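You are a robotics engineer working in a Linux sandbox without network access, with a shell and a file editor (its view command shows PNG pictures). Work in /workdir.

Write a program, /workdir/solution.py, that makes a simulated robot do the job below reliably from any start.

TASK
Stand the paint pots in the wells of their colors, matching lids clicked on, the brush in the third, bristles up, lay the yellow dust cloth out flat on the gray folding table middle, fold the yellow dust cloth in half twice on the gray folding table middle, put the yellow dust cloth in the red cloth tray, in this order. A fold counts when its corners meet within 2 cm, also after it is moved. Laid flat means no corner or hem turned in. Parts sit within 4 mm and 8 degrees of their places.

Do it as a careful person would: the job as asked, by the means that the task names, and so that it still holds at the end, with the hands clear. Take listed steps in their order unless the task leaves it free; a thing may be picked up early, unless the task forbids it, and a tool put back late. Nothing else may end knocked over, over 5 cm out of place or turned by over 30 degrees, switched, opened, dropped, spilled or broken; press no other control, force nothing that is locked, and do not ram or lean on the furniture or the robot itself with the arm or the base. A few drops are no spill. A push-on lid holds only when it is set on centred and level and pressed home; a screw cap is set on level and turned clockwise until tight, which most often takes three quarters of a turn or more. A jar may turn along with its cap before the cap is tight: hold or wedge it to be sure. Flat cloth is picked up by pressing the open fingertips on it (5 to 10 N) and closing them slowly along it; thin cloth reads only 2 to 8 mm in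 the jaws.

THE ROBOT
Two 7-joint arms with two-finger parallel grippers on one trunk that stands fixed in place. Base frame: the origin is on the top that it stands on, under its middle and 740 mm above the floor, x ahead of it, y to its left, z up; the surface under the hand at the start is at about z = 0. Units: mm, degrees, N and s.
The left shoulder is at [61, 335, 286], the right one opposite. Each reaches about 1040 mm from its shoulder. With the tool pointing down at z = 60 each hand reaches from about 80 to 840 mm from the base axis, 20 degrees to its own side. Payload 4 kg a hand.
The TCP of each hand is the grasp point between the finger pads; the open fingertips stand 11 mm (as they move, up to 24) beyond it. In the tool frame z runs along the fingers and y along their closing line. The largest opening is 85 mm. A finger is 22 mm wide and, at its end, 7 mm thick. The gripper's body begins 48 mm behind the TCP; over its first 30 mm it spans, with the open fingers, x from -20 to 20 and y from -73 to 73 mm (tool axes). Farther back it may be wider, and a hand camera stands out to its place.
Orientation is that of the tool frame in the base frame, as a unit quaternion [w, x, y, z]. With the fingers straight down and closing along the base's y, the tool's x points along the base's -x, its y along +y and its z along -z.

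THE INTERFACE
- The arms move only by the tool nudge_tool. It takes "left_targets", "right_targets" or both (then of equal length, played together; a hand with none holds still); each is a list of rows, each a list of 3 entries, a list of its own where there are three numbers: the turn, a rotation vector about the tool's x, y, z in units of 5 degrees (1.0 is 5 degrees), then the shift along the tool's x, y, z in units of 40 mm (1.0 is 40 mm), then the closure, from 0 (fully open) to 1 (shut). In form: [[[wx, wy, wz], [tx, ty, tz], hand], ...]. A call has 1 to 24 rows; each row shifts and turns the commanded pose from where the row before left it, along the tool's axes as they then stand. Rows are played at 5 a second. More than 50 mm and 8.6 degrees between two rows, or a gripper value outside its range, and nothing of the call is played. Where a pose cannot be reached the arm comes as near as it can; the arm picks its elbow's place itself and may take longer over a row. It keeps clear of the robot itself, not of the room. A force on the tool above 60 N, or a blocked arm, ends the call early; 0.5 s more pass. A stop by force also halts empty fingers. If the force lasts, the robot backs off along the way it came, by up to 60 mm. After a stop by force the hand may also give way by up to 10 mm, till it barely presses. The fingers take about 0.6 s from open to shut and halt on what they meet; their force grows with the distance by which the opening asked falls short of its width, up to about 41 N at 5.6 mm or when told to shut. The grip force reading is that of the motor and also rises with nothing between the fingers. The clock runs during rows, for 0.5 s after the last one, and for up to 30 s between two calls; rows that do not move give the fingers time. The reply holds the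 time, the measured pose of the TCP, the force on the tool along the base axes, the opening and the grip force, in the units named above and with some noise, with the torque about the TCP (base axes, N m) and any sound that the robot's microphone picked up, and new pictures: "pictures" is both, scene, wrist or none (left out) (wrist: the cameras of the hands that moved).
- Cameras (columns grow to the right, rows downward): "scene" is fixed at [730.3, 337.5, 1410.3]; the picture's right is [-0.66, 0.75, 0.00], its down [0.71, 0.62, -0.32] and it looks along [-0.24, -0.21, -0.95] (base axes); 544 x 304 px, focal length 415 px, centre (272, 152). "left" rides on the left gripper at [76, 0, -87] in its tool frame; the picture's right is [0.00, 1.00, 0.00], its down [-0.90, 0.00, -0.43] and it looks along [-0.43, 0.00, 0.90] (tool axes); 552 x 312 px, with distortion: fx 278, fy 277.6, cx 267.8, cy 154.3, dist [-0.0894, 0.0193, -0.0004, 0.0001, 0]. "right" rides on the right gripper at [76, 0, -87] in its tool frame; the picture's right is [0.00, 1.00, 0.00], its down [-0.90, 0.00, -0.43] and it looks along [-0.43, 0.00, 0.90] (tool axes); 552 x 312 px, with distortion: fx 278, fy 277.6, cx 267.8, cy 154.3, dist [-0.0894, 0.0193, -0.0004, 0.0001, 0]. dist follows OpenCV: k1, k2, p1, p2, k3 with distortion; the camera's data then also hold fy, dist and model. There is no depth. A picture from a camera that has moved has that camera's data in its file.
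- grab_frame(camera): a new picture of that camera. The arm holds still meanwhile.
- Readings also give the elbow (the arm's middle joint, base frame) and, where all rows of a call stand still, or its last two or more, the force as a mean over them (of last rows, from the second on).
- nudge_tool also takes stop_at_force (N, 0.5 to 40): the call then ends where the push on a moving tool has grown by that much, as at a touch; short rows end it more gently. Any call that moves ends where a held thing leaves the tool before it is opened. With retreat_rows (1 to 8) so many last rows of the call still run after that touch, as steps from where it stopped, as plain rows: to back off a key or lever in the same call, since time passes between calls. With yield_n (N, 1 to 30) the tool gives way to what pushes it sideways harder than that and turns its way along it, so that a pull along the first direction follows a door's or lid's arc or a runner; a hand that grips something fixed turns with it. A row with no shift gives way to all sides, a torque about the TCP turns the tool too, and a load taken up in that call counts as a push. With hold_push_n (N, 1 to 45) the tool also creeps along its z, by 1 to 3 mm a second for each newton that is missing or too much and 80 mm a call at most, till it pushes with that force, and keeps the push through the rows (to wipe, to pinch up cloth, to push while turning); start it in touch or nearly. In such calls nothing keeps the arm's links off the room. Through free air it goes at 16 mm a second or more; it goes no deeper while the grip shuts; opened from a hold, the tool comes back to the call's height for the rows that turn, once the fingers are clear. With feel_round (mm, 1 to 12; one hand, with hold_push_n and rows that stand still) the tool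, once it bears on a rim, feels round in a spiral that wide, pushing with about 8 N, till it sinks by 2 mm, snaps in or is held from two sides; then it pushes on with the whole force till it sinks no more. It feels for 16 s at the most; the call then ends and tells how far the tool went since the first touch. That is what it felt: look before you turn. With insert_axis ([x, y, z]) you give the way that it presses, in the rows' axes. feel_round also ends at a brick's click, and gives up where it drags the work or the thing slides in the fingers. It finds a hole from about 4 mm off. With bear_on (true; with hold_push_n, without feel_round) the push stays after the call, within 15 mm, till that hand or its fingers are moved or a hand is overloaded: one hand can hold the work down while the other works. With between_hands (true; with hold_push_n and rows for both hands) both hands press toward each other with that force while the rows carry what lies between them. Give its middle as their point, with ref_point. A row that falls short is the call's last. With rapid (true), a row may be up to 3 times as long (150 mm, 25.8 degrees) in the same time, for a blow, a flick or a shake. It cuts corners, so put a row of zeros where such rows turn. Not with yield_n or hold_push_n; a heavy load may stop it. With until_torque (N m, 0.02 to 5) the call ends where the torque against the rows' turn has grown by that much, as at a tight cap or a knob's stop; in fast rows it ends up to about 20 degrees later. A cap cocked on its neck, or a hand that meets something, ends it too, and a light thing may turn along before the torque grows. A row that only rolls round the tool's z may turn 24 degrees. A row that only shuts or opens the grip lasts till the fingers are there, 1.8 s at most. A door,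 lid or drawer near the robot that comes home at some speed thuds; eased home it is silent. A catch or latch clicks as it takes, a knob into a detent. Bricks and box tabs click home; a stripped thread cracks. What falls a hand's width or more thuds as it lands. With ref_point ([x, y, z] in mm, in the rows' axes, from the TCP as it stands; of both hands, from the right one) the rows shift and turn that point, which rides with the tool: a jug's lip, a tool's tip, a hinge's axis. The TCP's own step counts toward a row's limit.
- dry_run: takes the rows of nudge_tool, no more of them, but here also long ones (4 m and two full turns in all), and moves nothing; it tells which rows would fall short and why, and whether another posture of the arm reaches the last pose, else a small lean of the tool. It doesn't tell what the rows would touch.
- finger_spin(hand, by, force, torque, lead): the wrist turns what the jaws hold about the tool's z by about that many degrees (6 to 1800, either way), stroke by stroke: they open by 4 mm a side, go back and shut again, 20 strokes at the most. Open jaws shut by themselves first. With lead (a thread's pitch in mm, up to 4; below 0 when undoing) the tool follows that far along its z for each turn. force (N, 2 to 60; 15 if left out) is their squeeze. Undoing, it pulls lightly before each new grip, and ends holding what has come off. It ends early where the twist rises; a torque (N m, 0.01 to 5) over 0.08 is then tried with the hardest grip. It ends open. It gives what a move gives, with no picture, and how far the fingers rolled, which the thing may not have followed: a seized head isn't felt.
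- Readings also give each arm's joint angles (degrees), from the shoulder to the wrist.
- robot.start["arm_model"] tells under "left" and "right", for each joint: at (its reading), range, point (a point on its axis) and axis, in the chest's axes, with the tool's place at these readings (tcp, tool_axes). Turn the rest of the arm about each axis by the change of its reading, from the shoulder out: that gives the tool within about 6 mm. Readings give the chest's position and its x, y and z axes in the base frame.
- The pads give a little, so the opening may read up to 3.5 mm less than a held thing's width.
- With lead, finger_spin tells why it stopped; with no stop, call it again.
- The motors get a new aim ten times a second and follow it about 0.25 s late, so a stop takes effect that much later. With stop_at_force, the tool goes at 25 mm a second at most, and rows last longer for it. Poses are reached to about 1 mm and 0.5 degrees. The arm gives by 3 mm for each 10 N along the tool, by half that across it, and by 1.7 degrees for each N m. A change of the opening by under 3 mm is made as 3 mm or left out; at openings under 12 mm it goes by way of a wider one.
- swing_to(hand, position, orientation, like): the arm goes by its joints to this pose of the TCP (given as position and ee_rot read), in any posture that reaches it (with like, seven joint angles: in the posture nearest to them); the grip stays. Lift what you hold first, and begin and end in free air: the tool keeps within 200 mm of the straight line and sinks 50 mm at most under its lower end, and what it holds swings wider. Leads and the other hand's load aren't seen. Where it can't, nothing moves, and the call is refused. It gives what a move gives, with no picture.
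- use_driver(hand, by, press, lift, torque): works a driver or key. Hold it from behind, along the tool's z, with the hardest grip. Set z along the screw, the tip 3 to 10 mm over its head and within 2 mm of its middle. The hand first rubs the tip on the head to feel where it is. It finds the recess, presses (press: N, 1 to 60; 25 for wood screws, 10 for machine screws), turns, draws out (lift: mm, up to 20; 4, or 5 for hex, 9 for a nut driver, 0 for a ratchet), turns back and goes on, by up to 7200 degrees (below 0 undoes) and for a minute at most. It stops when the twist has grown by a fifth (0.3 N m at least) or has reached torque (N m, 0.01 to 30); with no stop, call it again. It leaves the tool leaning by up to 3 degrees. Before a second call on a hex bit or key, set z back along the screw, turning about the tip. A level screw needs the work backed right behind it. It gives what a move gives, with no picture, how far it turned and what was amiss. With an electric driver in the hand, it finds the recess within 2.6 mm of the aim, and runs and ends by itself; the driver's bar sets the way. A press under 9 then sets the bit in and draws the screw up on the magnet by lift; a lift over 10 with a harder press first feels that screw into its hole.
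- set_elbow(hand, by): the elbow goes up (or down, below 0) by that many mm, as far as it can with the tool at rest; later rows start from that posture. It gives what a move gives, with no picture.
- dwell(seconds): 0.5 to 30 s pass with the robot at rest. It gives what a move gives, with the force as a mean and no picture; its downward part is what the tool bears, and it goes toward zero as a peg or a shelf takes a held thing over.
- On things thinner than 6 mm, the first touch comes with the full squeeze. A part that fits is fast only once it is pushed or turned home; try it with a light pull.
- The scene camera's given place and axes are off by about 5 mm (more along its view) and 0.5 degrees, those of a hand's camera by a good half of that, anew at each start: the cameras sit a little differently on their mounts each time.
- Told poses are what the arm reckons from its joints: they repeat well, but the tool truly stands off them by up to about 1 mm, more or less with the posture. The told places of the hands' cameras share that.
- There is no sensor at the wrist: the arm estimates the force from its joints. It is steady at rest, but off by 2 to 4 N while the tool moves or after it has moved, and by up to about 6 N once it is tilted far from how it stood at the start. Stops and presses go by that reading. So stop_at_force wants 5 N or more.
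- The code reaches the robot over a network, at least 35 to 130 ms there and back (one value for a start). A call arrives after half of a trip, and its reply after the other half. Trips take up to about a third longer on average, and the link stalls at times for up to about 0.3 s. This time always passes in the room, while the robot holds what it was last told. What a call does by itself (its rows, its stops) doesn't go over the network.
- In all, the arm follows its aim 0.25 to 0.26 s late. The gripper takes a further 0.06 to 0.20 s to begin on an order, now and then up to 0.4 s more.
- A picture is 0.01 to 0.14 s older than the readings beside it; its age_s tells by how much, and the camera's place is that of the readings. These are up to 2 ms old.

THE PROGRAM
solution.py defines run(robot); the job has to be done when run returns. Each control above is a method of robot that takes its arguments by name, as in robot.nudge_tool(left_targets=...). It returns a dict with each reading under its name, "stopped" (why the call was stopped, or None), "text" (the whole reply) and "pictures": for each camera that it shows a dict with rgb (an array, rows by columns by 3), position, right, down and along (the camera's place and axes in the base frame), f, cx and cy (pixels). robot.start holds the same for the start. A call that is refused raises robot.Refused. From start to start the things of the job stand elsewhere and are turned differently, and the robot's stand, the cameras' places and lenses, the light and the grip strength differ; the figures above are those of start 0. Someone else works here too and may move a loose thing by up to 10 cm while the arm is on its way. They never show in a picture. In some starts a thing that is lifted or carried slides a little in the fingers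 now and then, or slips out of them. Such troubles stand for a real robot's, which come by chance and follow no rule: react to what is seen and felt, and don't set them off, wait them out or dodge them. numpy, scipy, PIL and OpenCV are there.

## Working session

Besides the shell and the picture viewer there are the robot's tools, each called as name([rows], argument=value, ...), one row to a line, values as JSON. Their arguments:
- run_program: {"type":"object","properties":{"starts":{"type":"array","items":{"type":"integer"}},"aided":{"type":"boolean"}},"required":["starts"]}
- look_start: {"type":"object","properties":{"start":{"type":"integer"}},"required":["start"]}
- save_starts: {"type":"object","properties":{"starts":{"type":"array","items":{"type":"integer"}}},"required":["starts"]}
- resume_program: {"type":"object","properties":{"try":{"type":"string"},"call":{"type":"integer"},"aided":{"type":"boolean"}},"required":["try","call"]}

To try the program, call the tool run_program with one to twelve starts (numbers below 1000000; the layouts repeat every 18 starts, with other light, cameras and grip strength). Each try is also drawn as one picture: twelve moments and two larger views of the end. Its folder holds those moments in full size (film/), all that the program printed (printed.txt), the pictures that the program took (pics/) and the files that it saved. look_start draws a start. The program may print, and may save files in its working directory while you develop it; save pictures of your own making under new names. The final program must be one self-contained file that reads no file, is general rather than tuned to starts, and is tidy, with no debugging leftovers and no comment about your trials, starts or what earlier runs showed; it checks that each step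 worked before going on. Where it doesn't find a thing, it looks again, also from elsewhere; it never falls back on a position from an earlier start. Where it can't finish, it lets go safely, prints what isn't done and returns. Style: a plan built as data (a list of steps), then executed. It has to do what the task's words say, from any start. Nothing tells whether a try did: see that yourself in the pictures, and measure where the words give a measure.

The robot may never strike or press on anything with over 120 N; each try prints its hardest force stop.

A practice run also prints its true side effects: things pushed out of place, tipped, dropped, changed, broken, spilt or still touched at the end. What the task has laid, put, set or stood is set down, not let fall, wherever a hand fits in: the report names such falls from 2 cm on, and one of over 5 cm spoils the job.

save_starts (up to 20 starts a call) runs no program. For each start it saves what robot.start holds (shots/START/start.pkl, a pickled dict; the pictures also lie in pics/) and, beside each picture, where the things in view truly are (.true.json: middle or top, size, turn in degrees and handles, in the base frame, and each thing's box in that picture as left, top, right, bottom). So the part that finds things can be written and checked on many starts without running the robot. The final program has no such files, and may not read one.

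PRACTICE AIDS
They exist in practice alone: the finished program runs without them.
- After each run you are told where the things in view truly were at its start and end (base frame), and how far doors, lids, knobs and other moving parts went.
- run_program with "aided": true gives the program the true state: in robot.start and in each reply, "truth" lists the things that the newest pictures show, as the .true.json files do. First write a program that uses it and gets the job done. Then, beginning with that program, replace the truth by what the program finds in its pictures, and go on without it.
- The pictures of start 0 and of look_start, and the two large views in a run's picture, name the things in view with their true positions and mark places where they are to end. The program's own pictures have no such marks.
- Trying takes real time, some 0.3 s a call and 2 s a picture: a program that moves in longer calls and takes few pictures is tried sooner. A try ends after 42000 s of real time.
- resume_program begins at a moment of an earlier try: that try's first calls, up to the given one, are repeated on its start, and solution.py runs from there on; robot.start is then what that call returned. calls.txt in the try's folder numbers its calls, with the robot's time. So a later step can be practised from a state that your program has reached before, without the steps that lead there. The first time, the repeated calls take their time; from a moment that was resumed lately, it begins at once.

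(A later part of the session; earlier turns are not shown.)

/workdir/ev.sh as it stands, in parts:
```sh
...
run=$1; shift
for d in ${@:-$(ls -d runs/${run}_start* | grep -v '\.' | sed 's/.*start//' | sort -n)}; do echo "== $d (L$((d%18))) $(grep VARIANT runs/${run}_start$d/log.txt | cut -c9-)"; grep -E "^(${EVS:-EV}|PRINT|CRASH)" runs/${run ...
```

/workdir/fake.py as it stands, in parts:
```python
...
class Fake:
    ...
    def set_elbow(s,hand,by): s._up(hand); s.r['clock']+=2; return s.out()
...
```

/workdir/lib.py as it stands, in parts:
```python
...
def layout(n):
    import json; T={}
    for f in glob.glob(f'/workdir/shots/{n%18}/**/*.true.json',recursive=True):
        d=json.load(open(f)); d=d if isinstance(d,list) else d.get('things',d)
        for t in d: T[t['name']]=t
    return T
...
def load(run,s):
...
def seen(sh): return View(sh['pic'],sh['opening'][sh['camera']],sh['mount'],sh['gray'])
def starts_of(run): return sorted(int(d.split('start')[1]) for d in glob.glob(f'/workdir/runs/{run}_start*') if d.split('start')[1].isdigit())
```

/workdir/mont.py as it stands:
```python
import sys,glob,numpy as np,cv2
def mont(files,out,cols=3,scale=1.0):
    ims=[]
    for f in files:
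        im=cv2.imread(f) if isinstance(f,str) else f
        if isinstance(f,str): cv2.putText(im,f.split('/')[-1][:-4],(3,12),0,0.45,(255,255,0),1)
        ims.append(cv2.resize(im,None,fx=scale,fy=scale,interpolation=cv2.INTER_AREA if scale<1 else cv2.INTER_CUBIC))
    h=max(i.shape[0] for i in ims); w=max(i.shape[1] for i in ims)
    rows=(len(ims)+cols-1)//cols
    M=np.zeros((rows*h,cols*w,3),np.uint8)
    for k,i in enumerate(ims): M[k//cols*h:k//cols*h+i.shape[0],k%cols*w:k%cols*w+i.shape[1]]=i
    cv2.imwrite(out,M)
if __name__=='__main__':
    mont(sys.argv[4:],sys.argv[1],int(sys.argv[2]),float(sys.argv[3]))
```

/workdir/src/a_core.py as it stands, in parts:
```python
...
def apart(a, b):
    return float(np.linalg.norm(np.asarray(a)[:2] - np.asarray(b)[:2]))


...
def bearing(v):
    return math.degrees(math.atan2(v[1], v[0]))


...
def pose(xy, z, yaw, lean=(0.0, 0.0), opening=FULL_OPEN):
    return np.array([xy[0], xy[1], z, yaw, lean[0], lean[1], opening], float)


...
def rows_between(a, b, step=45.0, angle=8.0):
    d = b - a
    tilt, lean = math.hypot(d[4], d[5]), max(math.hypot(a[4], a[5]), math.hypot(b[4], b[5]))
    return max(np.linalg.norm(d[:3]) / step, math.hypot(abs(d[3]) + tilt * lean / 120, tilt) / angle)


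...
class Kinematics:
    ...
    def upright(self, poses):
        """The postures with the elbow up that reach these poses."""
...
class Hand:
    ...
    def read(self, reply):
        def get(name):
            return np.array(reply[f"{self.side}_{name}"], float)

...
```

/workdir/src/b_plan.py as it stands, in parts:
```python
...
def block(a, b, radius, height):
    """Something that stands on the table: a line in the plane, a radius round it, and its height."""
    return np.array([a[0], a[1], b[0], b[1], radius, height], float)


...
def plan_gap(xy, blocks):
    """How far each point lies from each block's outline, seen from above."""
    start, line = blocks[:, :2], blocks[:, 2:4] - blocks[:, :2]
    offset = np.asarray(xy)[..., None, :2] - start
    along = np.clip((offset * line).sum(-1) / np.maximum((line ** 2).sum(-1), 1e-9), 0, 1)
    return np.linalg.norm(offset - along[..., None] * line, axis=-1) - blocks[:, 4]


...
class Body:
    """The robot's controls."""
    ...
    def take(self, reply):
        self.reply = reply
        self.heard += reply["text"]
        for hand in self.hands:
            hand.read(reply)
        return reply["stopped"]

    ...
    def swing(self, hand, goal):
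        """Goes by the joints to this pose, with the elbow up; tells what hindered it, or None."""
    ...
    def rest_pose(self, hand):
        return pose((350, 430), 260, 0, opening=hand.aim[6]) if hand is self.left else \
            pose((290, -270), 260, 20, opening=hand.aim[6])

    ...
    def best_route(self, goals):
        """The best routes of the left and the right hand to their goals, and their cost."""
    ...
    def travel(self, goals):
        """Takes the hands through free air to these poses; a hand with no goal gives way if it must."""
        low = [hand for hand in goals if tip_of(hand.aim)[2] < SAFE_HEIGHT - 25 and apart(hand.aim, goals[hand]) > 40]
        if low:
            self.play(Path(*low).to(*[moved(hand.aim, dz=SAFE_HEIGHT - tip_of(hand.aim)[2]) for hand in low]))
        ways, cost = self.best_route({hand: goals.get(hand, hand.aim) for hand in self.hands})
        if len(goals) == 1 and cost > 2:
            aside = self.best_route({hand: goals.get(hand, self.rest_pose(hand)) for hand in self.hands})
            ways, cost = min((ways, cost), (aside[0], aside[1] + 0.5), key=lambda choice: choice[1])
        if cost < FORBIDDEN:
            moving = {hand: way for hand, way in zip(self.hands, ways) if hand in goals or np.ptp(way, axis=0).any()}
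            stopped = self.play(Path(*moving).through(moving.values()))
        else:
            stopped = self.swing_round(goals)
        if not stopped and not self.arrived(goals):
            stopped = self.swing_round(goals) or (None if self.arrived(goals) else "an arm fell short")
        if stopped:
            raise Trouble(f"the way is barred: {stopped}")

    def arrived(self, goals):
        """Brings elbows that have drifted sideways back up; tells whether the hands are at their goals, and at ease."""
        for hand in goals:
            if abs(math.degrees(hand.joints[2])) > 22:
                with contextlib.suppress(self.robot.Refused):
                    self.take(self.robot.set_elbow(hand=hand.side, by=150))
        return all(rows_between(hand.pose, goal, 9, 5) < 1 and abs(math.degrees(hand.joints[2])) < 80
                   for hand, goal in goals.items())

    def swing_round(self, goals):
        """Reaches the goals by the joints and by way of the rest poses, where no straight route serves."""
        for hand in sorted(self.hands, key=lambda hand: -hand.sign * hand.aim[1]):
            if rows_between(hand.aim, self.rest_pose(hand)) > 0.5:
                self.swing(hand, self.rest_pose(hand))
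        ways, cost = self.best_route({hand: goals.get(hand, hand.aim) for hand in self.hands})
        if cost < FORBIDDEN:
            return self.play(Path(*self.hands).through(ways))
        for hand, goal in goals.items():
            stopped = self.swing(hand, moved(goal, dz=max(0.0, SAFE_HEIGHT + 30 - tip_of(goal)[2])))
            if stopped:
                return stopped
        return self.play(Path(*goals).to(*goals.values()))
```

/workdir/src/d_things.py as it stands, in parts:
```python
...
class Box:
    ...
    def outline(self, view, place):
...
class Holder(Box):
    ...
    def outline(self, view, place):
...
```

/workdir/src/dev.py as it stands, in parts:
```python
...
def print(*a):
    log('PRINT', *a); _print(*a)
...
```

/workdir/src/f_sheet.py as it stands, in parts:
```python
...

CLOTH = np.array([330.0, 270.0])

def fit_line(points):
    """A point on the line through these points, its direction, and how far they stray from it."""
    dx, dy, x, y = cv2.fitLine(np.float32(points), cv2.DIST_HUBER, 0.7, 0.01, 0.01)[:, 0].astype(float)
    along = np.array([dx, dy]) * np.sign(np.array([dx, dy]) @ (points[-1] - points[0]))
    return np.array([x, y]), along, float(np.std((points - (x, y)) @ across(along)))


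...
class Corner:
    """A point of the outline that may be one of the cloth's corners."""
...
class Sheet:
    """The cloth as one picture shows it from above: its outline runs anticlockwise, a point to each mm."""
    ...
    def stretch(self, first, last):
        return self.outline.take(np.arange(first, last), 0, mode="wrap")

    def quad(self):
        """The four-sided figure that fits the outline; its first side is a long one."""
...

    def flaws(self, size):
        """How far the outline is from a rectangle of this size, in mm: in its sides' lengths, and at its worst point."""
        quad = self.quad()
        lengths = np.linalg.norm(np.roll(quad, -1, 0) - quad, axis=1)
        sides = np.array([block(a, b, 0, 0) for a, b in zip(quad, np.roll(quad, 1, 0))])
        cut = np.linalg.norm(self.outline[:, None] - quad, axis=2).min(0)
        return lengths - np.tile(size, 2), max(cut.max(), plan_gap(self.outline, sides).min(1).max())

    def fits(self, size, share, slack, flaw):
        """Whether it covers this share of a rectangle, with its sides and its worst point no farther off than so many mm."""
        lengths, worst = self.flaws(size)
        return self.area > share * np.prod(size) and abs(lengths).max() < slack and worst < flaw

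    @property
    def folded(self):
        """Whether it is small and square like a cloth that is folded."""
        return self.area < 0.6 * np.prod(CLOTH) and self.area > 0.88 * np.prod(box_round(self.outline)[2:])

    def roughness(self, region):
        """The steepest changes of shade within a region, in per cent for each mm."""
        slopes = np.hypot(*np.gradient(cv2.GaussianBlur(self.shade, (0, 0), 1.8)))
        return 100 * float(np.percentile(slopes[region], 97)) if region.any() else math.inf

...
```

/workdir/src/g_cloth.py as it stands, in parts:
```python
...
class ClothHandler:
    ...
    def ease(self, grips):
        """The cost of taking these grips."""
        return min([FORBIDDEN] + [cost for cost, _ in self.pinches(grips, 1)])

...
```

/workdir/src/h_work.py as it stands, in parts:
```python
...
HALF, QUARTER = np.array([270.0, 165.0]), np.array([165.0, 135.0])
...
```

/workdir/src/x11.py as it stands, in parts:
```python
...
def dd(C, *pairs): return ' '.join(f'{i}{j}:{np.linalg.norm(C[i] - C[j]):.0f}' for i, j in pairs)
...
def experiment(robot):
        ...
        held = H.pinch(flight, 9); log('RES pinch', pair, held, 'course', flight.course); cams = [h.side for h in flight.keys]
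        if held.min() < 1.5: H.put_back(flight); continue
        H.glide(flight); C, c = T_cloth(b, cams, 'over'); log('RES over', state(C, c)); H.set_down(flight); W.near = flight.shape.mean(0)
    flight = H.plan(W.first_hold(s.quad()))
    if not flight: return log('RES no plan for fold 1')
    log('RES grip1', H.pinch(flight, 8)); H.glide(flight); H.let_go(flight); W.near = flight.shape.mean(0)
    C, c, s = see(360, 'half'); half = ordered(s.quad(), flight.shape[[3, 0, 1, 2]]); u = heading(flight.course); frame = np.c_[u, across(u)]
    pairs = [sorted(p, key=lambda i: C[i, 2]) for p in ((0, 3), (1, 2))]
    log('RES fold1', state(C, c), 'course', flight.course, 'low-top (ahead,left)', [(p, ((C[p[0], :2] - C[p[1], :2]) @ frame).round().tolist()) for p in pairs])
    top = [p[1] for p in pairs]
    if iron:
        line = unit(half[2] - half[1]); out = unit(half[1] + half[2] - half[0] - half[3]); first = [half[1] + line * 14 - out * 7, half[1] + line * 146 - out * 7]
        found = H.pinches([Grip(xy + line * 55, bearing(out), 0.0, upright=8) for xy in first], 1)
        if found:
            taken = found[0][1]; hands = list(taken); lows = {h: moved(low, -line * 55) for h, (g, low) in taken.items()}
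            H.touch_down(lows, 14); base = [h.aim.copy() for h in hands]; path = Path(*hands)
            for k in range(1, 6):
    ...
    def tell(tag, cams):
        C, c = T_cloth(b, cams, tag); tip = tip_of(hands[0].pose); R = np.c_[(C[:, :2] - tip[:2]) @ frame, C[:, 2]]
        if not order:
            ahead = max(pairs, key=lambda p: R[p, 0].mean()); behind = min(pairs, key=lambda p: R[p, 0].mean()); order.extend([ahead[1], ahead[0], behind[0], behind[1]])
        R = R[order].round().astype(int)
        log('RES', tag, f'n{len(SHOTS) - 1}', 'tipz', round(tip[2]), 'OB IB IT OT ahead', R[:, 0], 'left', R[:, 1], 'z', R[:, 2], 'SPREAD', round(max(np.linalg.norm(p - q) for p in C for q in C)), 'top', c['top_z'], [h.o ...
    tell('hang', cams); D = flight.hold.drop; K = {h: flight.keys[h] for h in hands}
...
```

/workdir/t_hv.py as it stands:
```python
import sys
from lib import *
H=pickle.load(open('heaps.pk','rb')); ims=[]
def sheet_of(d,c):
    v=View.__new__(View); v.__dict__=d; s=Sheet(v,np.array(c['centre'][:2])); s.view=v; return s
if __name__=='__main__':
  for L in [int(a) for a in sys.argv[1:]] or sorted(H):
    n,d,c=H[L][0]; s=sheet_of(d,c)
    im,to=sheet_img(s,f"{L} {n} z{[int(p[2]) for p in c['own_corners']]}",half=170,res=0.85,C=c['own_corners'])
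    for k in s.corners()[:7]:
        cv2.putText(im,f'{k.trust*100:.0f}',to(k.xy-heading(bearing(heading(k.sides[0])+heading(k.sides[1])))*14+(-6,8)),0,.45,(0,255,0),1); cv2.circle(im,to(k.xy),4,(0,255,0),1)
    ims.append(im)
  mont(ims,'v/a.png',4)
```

```bash
cd /workdir && for s in 6 24 42 60 12 48 66 84 28 46 64 82; do echo -n "$s: "; grep -hE "^RES (grip1|fold1|grip2|land now)" runs/019_start$s/log.txt | sed 's/^RES //; s/OB IB IT OT //; s/low-top (ahead,left)//' | cut -c1-120 | tr '\n' '|'; echo; grep -hE "^EV .* pinch" runs/019_start$s/log.txt | tail -n +2 | cut -c1-40 | tr '\n' '|'; echo; done
```

```text
6: grip1 [2.9 2.9]|fold1 n13 open 0.52 top 12 z [3, 2, 1, 1] 03:2 12:7 01:272 23:277 course -60.0  [([3, 0], [0.0, -1.0]), ([2, 1], [2.0, -|

24: grip1 [2.9 2.9]|fold1 n12 open 0.52 top 17 z [1, 2, 5, 3] 03:10 12:10 01:275 23:280 course 165.0  [([0, 3], [10.0, -3.0]), ([1, 2], [6.0|grip2 64 [3.5, 4.3] course -75.0 top layer [3, 2]|land now n17 tipz 17 ahead [-104 -122 -158 -104] left [ 25  11 -10  21] z [1 1 2 3] SPREAD 64 top 32.0 [3.2, 4.1]|

42: grip1 [2.8 2.8]|fold1 n13 open 0.54 top 17 z [2, 1, 1, 1] 03:21 12:41 01:274 23:276 course -60.0  [([3, 0], [7.0, 20.0]), ([1, 2], [37.0|

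60: 

12: grip1 [2.4 2.7]|fold1 n17 open 0.51 top 7 z [2, 3, 2, 1] 03:3 12:6 01:273 23:279 course -90.0  [([3, 0], [2.0, 2.0]), ([2, 1], [4.0, -4.|grip2 85 [4.9, 6.8] course 15.0 top layer [0, 1]|land now n22 tipz 18 ahead [ -86 -100 -103 -103] left [18 15 17 11] z [1 3 6 7] SPREAD 20 top 43.0 [4.3, 6.5]|

48: grip1 [2.4 2.8]|fold1 n17 open 0.53 top 11 z [1, 1, 2, 3] 03:6 12:5 01:273 23:276 course 45.0  [([0, 3], [6.0, -1.0]), ([1, 2], [-1.0, -|

66: grip1 [2.9 2.9]|fold1 n12 open 0.51 top 10 z [2, 3, 1, 1] 03:3 12:2 01:275 23:279 course -15.0  [([3, 0], [1.0, 2.0]), ([2, 1], [0.0, -1|grip2 64 [3.2, 4.9] course 60.0 top layer [0, 1]|land now n17 tipz 18 ahead [ -76  -81 -123 -119] left [34 31 17 12] z [1 1 1 3] SPREAD 50 top 43.0 [3.2, 4.9]|

84: grip1 [2.8 2.4]|fold1 n12 open 0.51 top 14 z [2, 2, 1, 1] 03:2 12:3 01:274 23:278 course -15.0  [([3, 0], [1.0, 1.0]), ([2, 1], [2.0, -3|

28: grip1 [2.8 2.8]|fold1 n14 open 0.54 top 17 z [1, 3, 1, 1] 03:38 12:25 01:270 23:278 course -15.0  [([0, 3], [34.0, 17.0]), ([2, 1], [5.0|

46: grip1 [2.9 2.9]|fold1 n12 open 0.51 top 13 z [2, 2, 1, 1] 03:4 12:4 01:271 23:277 course -15.0  [([3, 0], [2.0, 3.0]), ([2, 1], [2.0, -4|grip2 54 [6.7, 6.0] course -75.0 top layer [0, 1]|land now n18 tipz 17 ahead [-109 -124 -126 -119] left [ -8  -9  -9 -14] z [1 2 4 4] SPREAD 17 top 32.0 [6.5, 3.1]|

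64: grip1 [2.9 2. ]|fold1 n13 open 0.53 top 23 z [1, 3, 1, 1] 03:26 12:21 01:273 23:279 course -15.0  [([0, 3], [21.0, 15.0]), ([2, 1], [4.0|grip2 85 [6.4, 5.2] course 60.0 top layer [3, 1]|land now n18 tipz 18 ahead [-104 -102 -104  -83] left [12  1 17 17] z [2 1 4 6] SPREAD 25 top 45.0 [6.4, 3.6]|

82: grip1 [2.7 2.4]|fold1 n12 open 0.51 top 15 z [2, 2, 1, 1] 03:4 12:4 01:270 23:277 course -15.0  [([3, 0], [2.0, 3.0]), ([2, 1], [2.0, -4|grip2 85 [6.9, 6.9] course 60.0 top layer [0, 1]|land now n19 tipz 18 ahead [ -91 -102 -103 -101] left [17 14 15 10] z [2 1 3 5] SPREAD 12 top 45.0 [6.3, 6.3]|
```

```bash
cd /workdir && cat > t_half.py <<'E'
import sys
from lib import *
for run in sys.argv[1:]:
    for s in starts_of(run):
        for sh in load(run,s):
            c=sh['truth'].get('yellow dust cloth')
            if not c or c['lies_open']>.6 or sh['camera']!='left' or not 200<sh['pic']['position'][2]<420 or abs(sh['pic']['along'][2])<.93 or sh['opening']['left']<80: continue
            C=np.array(c['own_corners']); d=lambda i,j:int(round(np.linalg.norm(C[i]-C[j])))
            if max(d(0,3),d(1,2))>60 or C[:,2].max()>40: continue
            try: t=Sheet(seen(sh),np.array(c['centre'][:2]))
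            except Trouble: continue
            if not t.whole: continue
            size=HALF if d(0,1)>150 else QUARTER
            q=t.quad(); L=np.linalg.norm(np.roll(q,-1,0)-q,axis=1)
            sides=np.array([block(a,b,0,0) for a,b in zip(q,np.roll(q,1,0))]); cut=np.linalg.norm(t.outline[:,None]-q,axis=2).min(0)
            far=np.linalg.norm(t.outline[:,None]-q,axis=2).min(1)>12
            print(run,f"{s}:{sh['n']}",'half' if size is HALF else 'QUARTER','top',int(c['top_z']),'true',[d(0,3),d(1,2)] if size is HALF else max(d(i,j) for i in range(4) for j in range(4)),'vis',(L-np.tile(size,2)).round().astype(int),'cut',cut.round().astype(int),f'stray {plan_gap(t.outline[far],sides).min(1).max():.1f} share {t.area/np.prod(size):.3f} diag {apart(q[0],q[2])-apart(q[1],q[3]):.0f}')
E
python3 t_half.py 017 018 019; grep -E "^(RES|PRINT)" runs/019_start6/log.txt | tail -12 | cut -c1-200
```

```text
017 45:47 half top 14 true [11, 7] vis [7 3 4 0] cut [5 4 1 2] stray 2.5 share 1.036 diag 5
017 45:52 QUARTER top 32 true 30 vis [ 8  4  5 12] cut [2 4 2 5] stray 2.4 share 1.116 diag 7
017 45:54 QUARTER top 26 true 30 vis [3 8 6 6] cut [2 3 1 5] stray 4.5 share 1.096 diag 9
017 45:55 QUARTER top 26 true 28 vis [1 8 7 5] cut [1 2 1 5] stray 3.1 share 1.091 diag 10
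019 6:13 half top 12 true [2, 7] vis [8 4 5 2] cut [3 8 1 3] stray 4.6 share 1.048 diag -5
019 6:14 half top 20 true [3, 5] vis [ -1 -20   1   6] cut [6 4 4 3] stray 4.9 share 0.965 diag 13
019 12:17 half top 7 true [3, 6] vis [6 2 6 1] cut [1 2 5 3] stray 1.3 share 1.043 diag 0
019 12:31 QUARTER top 25 true 25 vis [  3 -11   3  15] cut [2 2 1 7] stray 5.5 share 1.041 diag -19
019 24:12 half top 17 true [10, 10] vis [ 7  0 11  2] cut [2 2 1 4] stray 3.3 share 1.052 diag -0
019 42:13 half top 17 true [21, 41] vis [22  8  4 -2] cut [ 3 20  1  1] stray 17.3 share 1.067 diag -14
019 42:14 half top 18 true [24, 40] vis [17 10  3 -4] cut [ 5 19  0  3] stray 16.8 share 1.056 diag 6
019 46:12 half top 13 true [4, 4] vis [4 6 5 4] cut [2 6 1 2] stray 3.7 share 1.058 diag -2
019 46:13 half top 6 true [4, 5] vis [4 2 6 1] cut [3 6 1 2] stray 4.1 share 1.035 diag -2
019 46:27 QUARTER top 20 true 25 vis [2 5 6 6] cut [1 3 1 2] stray 1.1 share 1.080 diag -2
019 48:17 half top 11 true [6, 5] vis [ 5  6  9 -1] cut [2 4 3 2] stray 3.5 share 1.048 diag 1
019 64:13 half top 23 true [26, 21] vis [21  4  7 -2] cut [16  5  2  1] stray 12.6 share 1.064 diag 4
019 64:27 QUARTER top 25 true 25 vis [ 9  9  2 10] cut [6 9 3 3] stray 3.2 share 1.111 diag 6
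019 66:12 half top 10 true [3, 2] vis [5 1 3 0] cut [2 5 1 3] stray 4.9 share 1.028 diag 0
019 82:12 half top 15 true [4, 4] vis [5 6 4 3] cut [3 6 0 1] stray 3.8 share 1.056 diag 0
019 82:14 half top 8 true [5, 3] vis [3 2 8 1] cut [2 5 2 2] stray 2.7 share 1.037 diag 0
019 82:28 QUARTER top 17 true 14 vis [ 4  7  5 11] cut [5 2 1 2] stray 2.8 share 1.107 diag 2
019 84:12 half top 14 true [2, 3] vis [5 4 1 4] cut [4 6 0 3] stray 3.4 share 1.043 diag 0
RES variant 0 depth 30 38 -4 iron 0
RES pinch (2, 3) [2.9 2.3] course -60.0
RES over n9 open 0.86 top 53 z [1, 1, 27, 23] 03:287 12:284 01:271 23:271
RES laid 97 n11 open 1.0 top 12 z [1, 1, 4, 1] 03:336 12:326 01:272 23:275 flaws [-0.2  1.1  4.5  1.5] 6.938386844917728
RES grip1 [2.9 2.9]
RES fold1 n13 open 0.52 top 12 z [3, 2, 1, 1] 03:2 12:7 01:272 23:277 course -60.0 low-top (ahead,left) [([3, 0], [0.0, -1.0]), ([2, 1], [2.0, -7.0])]
RES CRASH Traceback (most recent call last):
```

```bash
cd /workdir && python3 - <<'E'
from lib import *
from fake import Fake
import lib
r=Fake(0,vars(lib)); b=Body(r)
for h,c in ((b.right,[((290,-270),260,20),((380,-300),260,10),((400,-320),250,10),((430,-300),260,10)]),(b.left,[((350,430),260,0),((410,450),260,10),((430,470),260,10)])):
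    for xy,z,yaw in c: print(h.side,xy,np.degrees(h.model.upright(pose(xy,z,yaw)[None])[0]).round())
for n in range(18):
    T=layout(n); t=T['red cloth tray']; m=T['gray folding table middle']['top']; print(n,'mid',m[:2],'tray',t['centre'][:2],t['yaw'],'cloth',T['yellow dust cloth']['centre'][:2])
E
```

```text
right (290, -270) [ 15.  -6.   1. 122.   0.  65.   6.]
right (380, -300) [  6.   5.   0. 110.  -0.  64.   5.]
right (400, -320) [  2.   8.   0. 109.  -0.  63.   9.]
right (430, -300) [  5.  12.   0. 103.  -0.  66.   6.]
left (350, 430) [-19.   3.   1. 113.  -0.  64.  19.]
left (410, 450) [-19.  11.   0. 103.  -0.  66.   9.]
left (430, 470) [-21.  15.   0.  99.  -0.  67.  11.]
0 mid [200.0, 100.0] tray [512.0, -107.0] -164.0 cloth [228.0, 26.0]
1 mid [200.0, 100.0] tray [490.0, -77.0] 152.0 cloth [276.0, 95.0]
2 mid [150.0, 100.0] tray [497.0, -89.0] -153.0 cloth [203.0, 98.0]
3 mid [250.0, 50.0] tray [528.0, -96.0] 177.0 cloth [299.0, -15.0]
4 mid [200.0, 150.0] tray [605.0, 20.0] 180.0 cloth [247.0, 175.0]
5 mid [250.0, 50.0] tray [621.0, -118.0] -156.0 cloth [239.0, -48.0]Traceback (most recent call last):
  File "<stdin>", line 8, in <module>
KeyError: 'gray folding table middle'
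```

```bash
cd /workdir && python3 - <<'E'
def sub(p,old,new,count=1):
    s=open(p).read(); assert s.count(old)>=1,(p,old[:60]); open(p,'w').write(s.replace(old,new) if count==0 else s.replace(old,new,count))
p='src/b_plan.py'
sub(p,'''        return pose((350, 430), 260, 0, opening=hand.aim[6]) if hand is self.left else \\
            pose((290, -270), 260, 20, opening=hand.aim[6])
''','''        return pose((410, 450) if hand is self.left else (420, -350), 260, 5, opening=hand.aim[6])
''')
sub(p,'''        ways, cost = self.best_route({hand: goals.get(hand, hand.aim) for hand in self.hands})
        if len(goals) == 1 and cost > 2:''','''        self.raise_elbows(goals, 45)
        ways, cost = self.best_route({hand: goals.get(hand, hand.aim) for hand in self.hands})
        if len(goals) == 1 and cost > 2:''')
sub(p,'''    def arrived(self, goals):
        """Brings elbows that have drifted sideways back up; tells whether the hands are at their goals, and at ease."""
        for hand in goals:
            if abs(math.degrees(hand.joints[2])) > 22:
                with contextlib.suppress(self.robot.Refused):
                    self.take(self.robot.set_elbow(hand=hand.side, by=150))
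        return all(''','''    def raise_elbows(self, hands, drift):
        """Brings back up the elbows that have drifted sideways by more than so many degrees."""
        for hand in hands:
            if abs(math.degrees(hand.joints[2])) > drift:
                with contextlib.suppress(self.robot.Refused):
                    self.take(self.robot.set_elbow(hand=hand.side, by=150))

    def arrived(self, goals):
        """Whether the hands are at their goals, with the arms at ease."""
        self.raise_elbows(goals, 22)
        return all(''')
sub(p,'''            if rows_between(hand.aim, self.rest_pose(hand)) > 0.5:
                self.swing(''','''            if rows_between(hand.aim, self.rest_pose(hand)) > 0.5 or abs(math.degrees(hand.joints[2])) > 45:
                self.swing(''')

p='src/f_sheet.py'
s=open(p).read()
a=s.index('    def flaws(self, size):'); b=s.index('    @property\n    def folded')
s=s[:a]+'''    def flaws(self, size):
        """How far the outline is from a rectangle of this size, in mm: in its sides' lengths, and at its worst point."""
        quad = self.quad()
        lengths = np.linalg.norm(np.roll(quad, -1, 0) - quad, axis=1)
        sides = np.array([block(a, b, 0, 0) for a, b in zip(quad, np.roll(quad, 1, 0))])
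        cut = np.linalg.norm(self.outline[:, None] - quad, axis=2).min(0)
        return (max(abs(lengths - np.tile(size, 2)).max(), abs(lengths[:2] - lengths[2:]).max()),
                max(cut.max() - 2, plan_gap(self.outline, sides).min(1).max()))

    def fits(self, size, slack, flaw):
        """Whether it is a rectangle of this size, with its sides and its worst point no farther off than so many mm."""
        return bool(np.all(np.array(self.flaws(size)) < (slack, flaw)))

'''+s[b:]
s=s.replace("CLOTH = np.array([330.0, 270.0])","CLOTH = np.array([332.0, 272.0])")
s+='''
    def hem_end(self, index, trust, last):
        """A plain point of the outline, to stand in for the first or the last corner of a hem."""
        along = bearing(fit_line(self.stretch(index - 15, index + 16))[1]) + 90 * last
        return Corner(self.outline[index % len(self.outline)], (along, along + 90), index, trust)

    def hems(self):
        """Stretches of the outline that may each be one hem: how likely that is, its two ends, and its true length."""
        corners, round_it, hems = self.corners()[:6], len(self.outline), []
        pairs = list(itertools.permutations(corners, 2))
        for corner, (length, trust) in itertools.product(corners[:3], ((245, 0.04), (205, 0.02), (165, 0.006))):
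            pairs += [(corner, self.hem_end(corner.index + length, trust, True)),
                      (self.hem_end(corner.index - length, trust, False), corner)]
        before, after = (np.roll(self.outline, step, 0) for step in (40, -40))
        chords = (after - before) / np.linalg.norm(after - before, axis=1, keepdims=True)
        dents = ((self.outline - before) * chords[:, ::-1] * [-1, 1]).sum(1)
        for a, b in pairs:
            gap, length = apart(a.xy, b.xy), (b.index - a.index) % round_it
            if gap < 110 or length > 420:
                continue
            side = CLOTH[int(length < 305)]
            dent = max(0.0, dents.take(np.arange(a.index + 25, a.index + length - 25), mode="wrap").max() - 3)
            between = max([0.0] + [corner.trust for corner in corners if 20 < (corner.index - a.index) % round_it < length - 20])
            worth = math.sqrt(max(a.trust, 0.005) * max(b.trust, 0.005)) * min(1.0, length / 200) ** 2 \\
                + 0.3 * math.exp(-((gap - side) / 16) ** 2) * (length < gap * 1.04 and a in corners and b in corners)
            worth *= (1.0 if side == CLOTH[1] else 0.6 * math.exp(-(max(0, length - 345) / 30) ** 2)) \\
                / (1 + (dent / 9) ** 2) / (1 + (between / 0.25) ** 2)
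            hems.append((worth, a, b, side if min(a.trust, b.trust) > 0.1 and length > 160 else min(side, length)))
        return hems
'''
open(p,'w').write(s)
E
cat > t_hems.py <<'E'
import sys
from t_hv import *
for L in sorted(H):
  for n,d,c in H[L][:3]:
    s=sheet_of(d,c); C=np.array(c['own_corners'])[:,:2]
    def nm(k): dd=np.linalg.norm(C-k.xy,axis=1); return f'{dd.argmin()}@{dd.min():.0f}({k.trust:.2f})'
    print(L,' | '.join(f'{w:.2f} {nm(a)}-{nm(b)} {l:.0f}' for w,a,b,l in sorted(s.hems(),key=lambda h:-h[0])[:4]))
E
python3 t_hems.py
```

```text
0 0.73 2@9(0.69)-3@2(0.77) 272 | 0.18 3@2(0.77)-0@69(0.04) 245 | 0.12 3@2(0.77)-0@36(0.02) 205 | 0.12 2@7(0.02)-3@2(0.77) 205
0 0.74 2@10(0.79)-3@2(0.70) 272 | 0.17 3@2(0.70)-0@69(0.04) 245 | 0.13 2@10(0.79)-3@11(0.02) 205 | 0.12 3@2(0.70)-0@36(0.02) 205
1 0.38 2@1(0.84)-3@3(0.39) 272 | 0.12 2@1(0.84)-3@34(0.04) 245 | 0.11 3@3(0.39)-1@8(0.22) 272 | 0.10 1@8(0.22)-2@1(0.84) 272
1 0.37 2@1(0.87)-3@2(0.23) 272 | 0.15 2@1(0.87)-3@16(0.04) 245 | 0.12 1@6(0.23)-2@1(0.87) 272 | 0.11 3@2(0.23)-1@6(0.23) 272
2 0.67 2@2(0.68)-3@6(0.69) 272 | 0.16 2@30(0.04)-3@6(0.69) 245 | 0.16 2@2(0.68)-3@30(0.04) 245 | 0.12 3@6(0.69)-0@70(0.04) 245
2 0.76 2@3(0.74)-3@7(0.79) 272 | 0.18 2@29(0.04)-3@7(0.79) 245 | 0.17 2@3(0.74)-3@24(0.04) 245 | 0.13 3@7(0.79)-0@71(0.04) 245
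3 0.24 2@2(0.77)-3@18(0.11) 272 | 0.14 2@2(0.77)-3@23(0.04) 245 | 0.10 2@2(0.77)-3@55(0.02) 205 | 0.06 0@52(0.02)-1@6(0.23) 205
3 0.19 2@2(0.90)-3@17(0.07) 258 | 0.14 2@2(0.90)-3@22(0.04) 245 | 0.10 2@2(0.90)-3@54(0.02) 205 | 0.08 1@4(0.25)-2@2(0.90) 272
4 0.15 2@2(0.84)-3@75(0.04) 180 | 0.13 2@2(0.84)-3@51(0.02) 205 | 0.08 1@20(0.18)-2@2(0.84) 272 | 0.08 2@2(0.84)-3@20(0.04) 245
4 0.15 2@3(0.56)-3@16(0.04) 245 | 0.11 2@3(0.56)-3@53(0.02) 205 | 0.08 2@3(0.56)-3@11(0.01) 266 | 0.04 3@42(0.04)-1@16(0.05) 245
4 0.17 2@1(0.83)-3@77(0.06) 180 | 0.12 2@1(0.83)-3@52(0.02) 205 | 0.08 1@17(0.16)-2@1(0.83) 272 | 0.08 2@1(0.83)-3@19(0.04) 245
5 0.09 2@31(0.04)-3@0(0.19) 245 | 0.08 2@3(0.03)-3@0(0.19) 216 | 0.06 2@15(0.02)-3@0(0.19) 205 | 0.05 3@0(0.19)-0@1(0.13) 272
5 0.09 2@1(0.04)-3@1(0.19) 216 | 0.09 2@31(0.04)-3@1(0.19) 245 | 0.06 2@14(0.02)-3@1(0.19) 205 | 0.06 3@1(0.19)-0@0(0.16) 272
6 0.27 2@2(0.19)-3@1(0.66) 272 | 0.12 2@17(0.04)-3@1(0.66) 245 | 0.11 2@26(0.02)-3@1(0.66) 205 | 0.08 3@1(0.66)-1@8(0.05) 272
6 0.27 2@1(0.20)-3@1(0.62) 272 | 0.12 2@17(0.04)-3@1(0.62) 245 | 0.11 2@25(0.02)-3@1(0.62) 205 | 0.08 3@1(0.62)-1@8(0.05) 272
6 0.29 2@3(0.21)-3@1(0.69) 272 | 0.13 2@16(0.04)-3@1(0.69) 245 | 0.12 2@26(0.02)-3@1(0.69) 205 | 0.11 3@1(0.69)-1@8(0.08) 272
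7 0.17 2@55(0.04)-3@3(0.73) 245 | 0.13 0@70(0.04)-1@1(0.44) 245 | 0.12 3@3(0.73)-1@1(0.44) 332 | 0.12 2@17(0.02)-3@3(0.73) 205
7 0.17 2@56(0.04)-3@3(0.72) 245 | 0.14 0@70(0.04)-1@1(0.50) 245 | 0.13 3@3(0.72)-1@1(0.50) 332 | 0.12 2@18(0.02)-3@3(0.72) 205
8 0.35 2@0(0.78)-3@2(0.20) 272 | 0.16 2@0(0.78)-3@6(0.04) 245 | 0.13 2@0(0.78)-3@52(0.03) 200 | 0.11 2@0(0.78)-3@46(0.02) 205
8 0.34 2@1(0.73)-3@2(0.20) 272 | 0.16 2@1(0.73)-3@6(0.04) 245 | 0.11 2@1(0.73)-3@53(0.02) 199 | 0.11 2@1(0.73)-3@46(0.02) 205
9 0.37 2@2(0.77)-3@2(0.22) 272 | 0.15 2@2(0.77)-3@4(0.04) 245 | 0.14 2@2(0.77)-3@68(0.04) 181 | 0.11 2@2(0.77)-3@44(0.02) 205
9 0.36 2@1(0.78)-3@2(0.22) 272 | 0.17 2@1(0.78)-3@67(0.07) 182 | 0.15 2@1(0.78)-3@4(0.04) 245 | 0.11 2@1(0.78)-3@44(0.02) 205
10 0.69 2@1(0.91)-3@2(0.57) 272 | 0.18 2@1(0.91)-3@16(0.04) 245 | 0.18 3@2(0.57)-0@2(0.11) 272 | 0.14 2@17(0.04)-3@2(0.57) 245
10 0.71 2@2(0.88)-3@2(0.65) 272 | 0.20 3@2(0.65)-0@2(0.11) 272 | 0.18 2@2(0.88)-3@17(0.04) 245 | 0.15 2@17(0.04)-3@2(0.65) 245
10 0.69 2@2(0.92)-3@1(0.62) 272 | 0.19 3@1(0.62)-0@2(0.11) 272 | 0.18 2@2(0.92)-3@16(0.04) 245 | 0.14 2@17(0.04)-3@1(0.62) 245
11 0.48 2@1(0.39)-3@2(0.58) 272 | 0.22 3@2(0.58)-1@33(0.47) 332 | 0.15 2@3(0.04)-3@2(0.58) 245 | 0.12 2@1(0.39)-3@5(0.04) 245
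12 0.68 2@1(0.86)-3@2(0.53) 272 | 0.19 2@1(0.86)-3@28(0.04) 245 | 0.15 2@26(0.04)-3@2(0.53) 245 | 0.13 2@1(0.86)-3@67(0.02) 205
12 0.61 2@1(0.86)-3@3(0.43) 272 | 0.19 2@1(0.86)-3@29(0.04) 245 | 0.13 2@1(0.86)-3@69(0.02) 205 | 0.13 2@27(0.04)-3@3(0.43) 245
12 0.59 2@2(0.82)-3@0(0.43) 272 | 0.18 2@2(0.82)-3@26(0.04) 245 | 0.13 2@28(0.04)-3@0(0.43) 245 | 0.13 2@2(0.82)-3@66(0.02) 205
13 0.58 2@2(0.80)-3@1(0.42) 272 | 0.18 2@2(0.80)-3@14(0.04) 245 | 0.13 2@16(0.04)-3@1(0.42) 245 | 0.13 2@2(0.80)-3@54(0.02) 205
13 0.51 2@1(0.86)-3@1(0.30) 272 | 0.19 2@1(0.86)-3@14(0.04) 245 | 0.13 2@1(0.86)-3@54(0.02) 205 | 0.11 2@16(0.04)-3@1(0.30) 245
15 0.12 2@5(0.17)-3@5(0.60) 272 | 0.07 3@5(0.60)-0@47(0.04) 245 | 0.07 2@29(0.02)-3@5(0.60) 205 | 0.06 3@5(0.60)-1@5(0.07) 308
16 0.27 2@1(0.84)-3@54(0.19) 272 | 0.13 2@1(0.84)-3@54(0.04) 245 | 0.09 2@1(0.84)-3@68(0.02) 205 | 0.06 2@42(0.04)-3@54(0.19) 245
16 0.25 2@1(0.79)-3@53(0.18) 272 | 0.12 2@1(0.79)-3@53(0.04) 245 | 0.09 2@1(0.79)-3@67(0.02) 205 | 0.06 2@41(0.04)-3@53(0.18) 245
16 0.35 2@0(0.75)-3@44(0.16) 272 | 0.17 2@0(0.75)-3@55(0.04) 245 | 0.12 2@0(0.75)-3@74(0.02) 205 | 0.08 2@51(0.04)-3@44(0.16) 245
```

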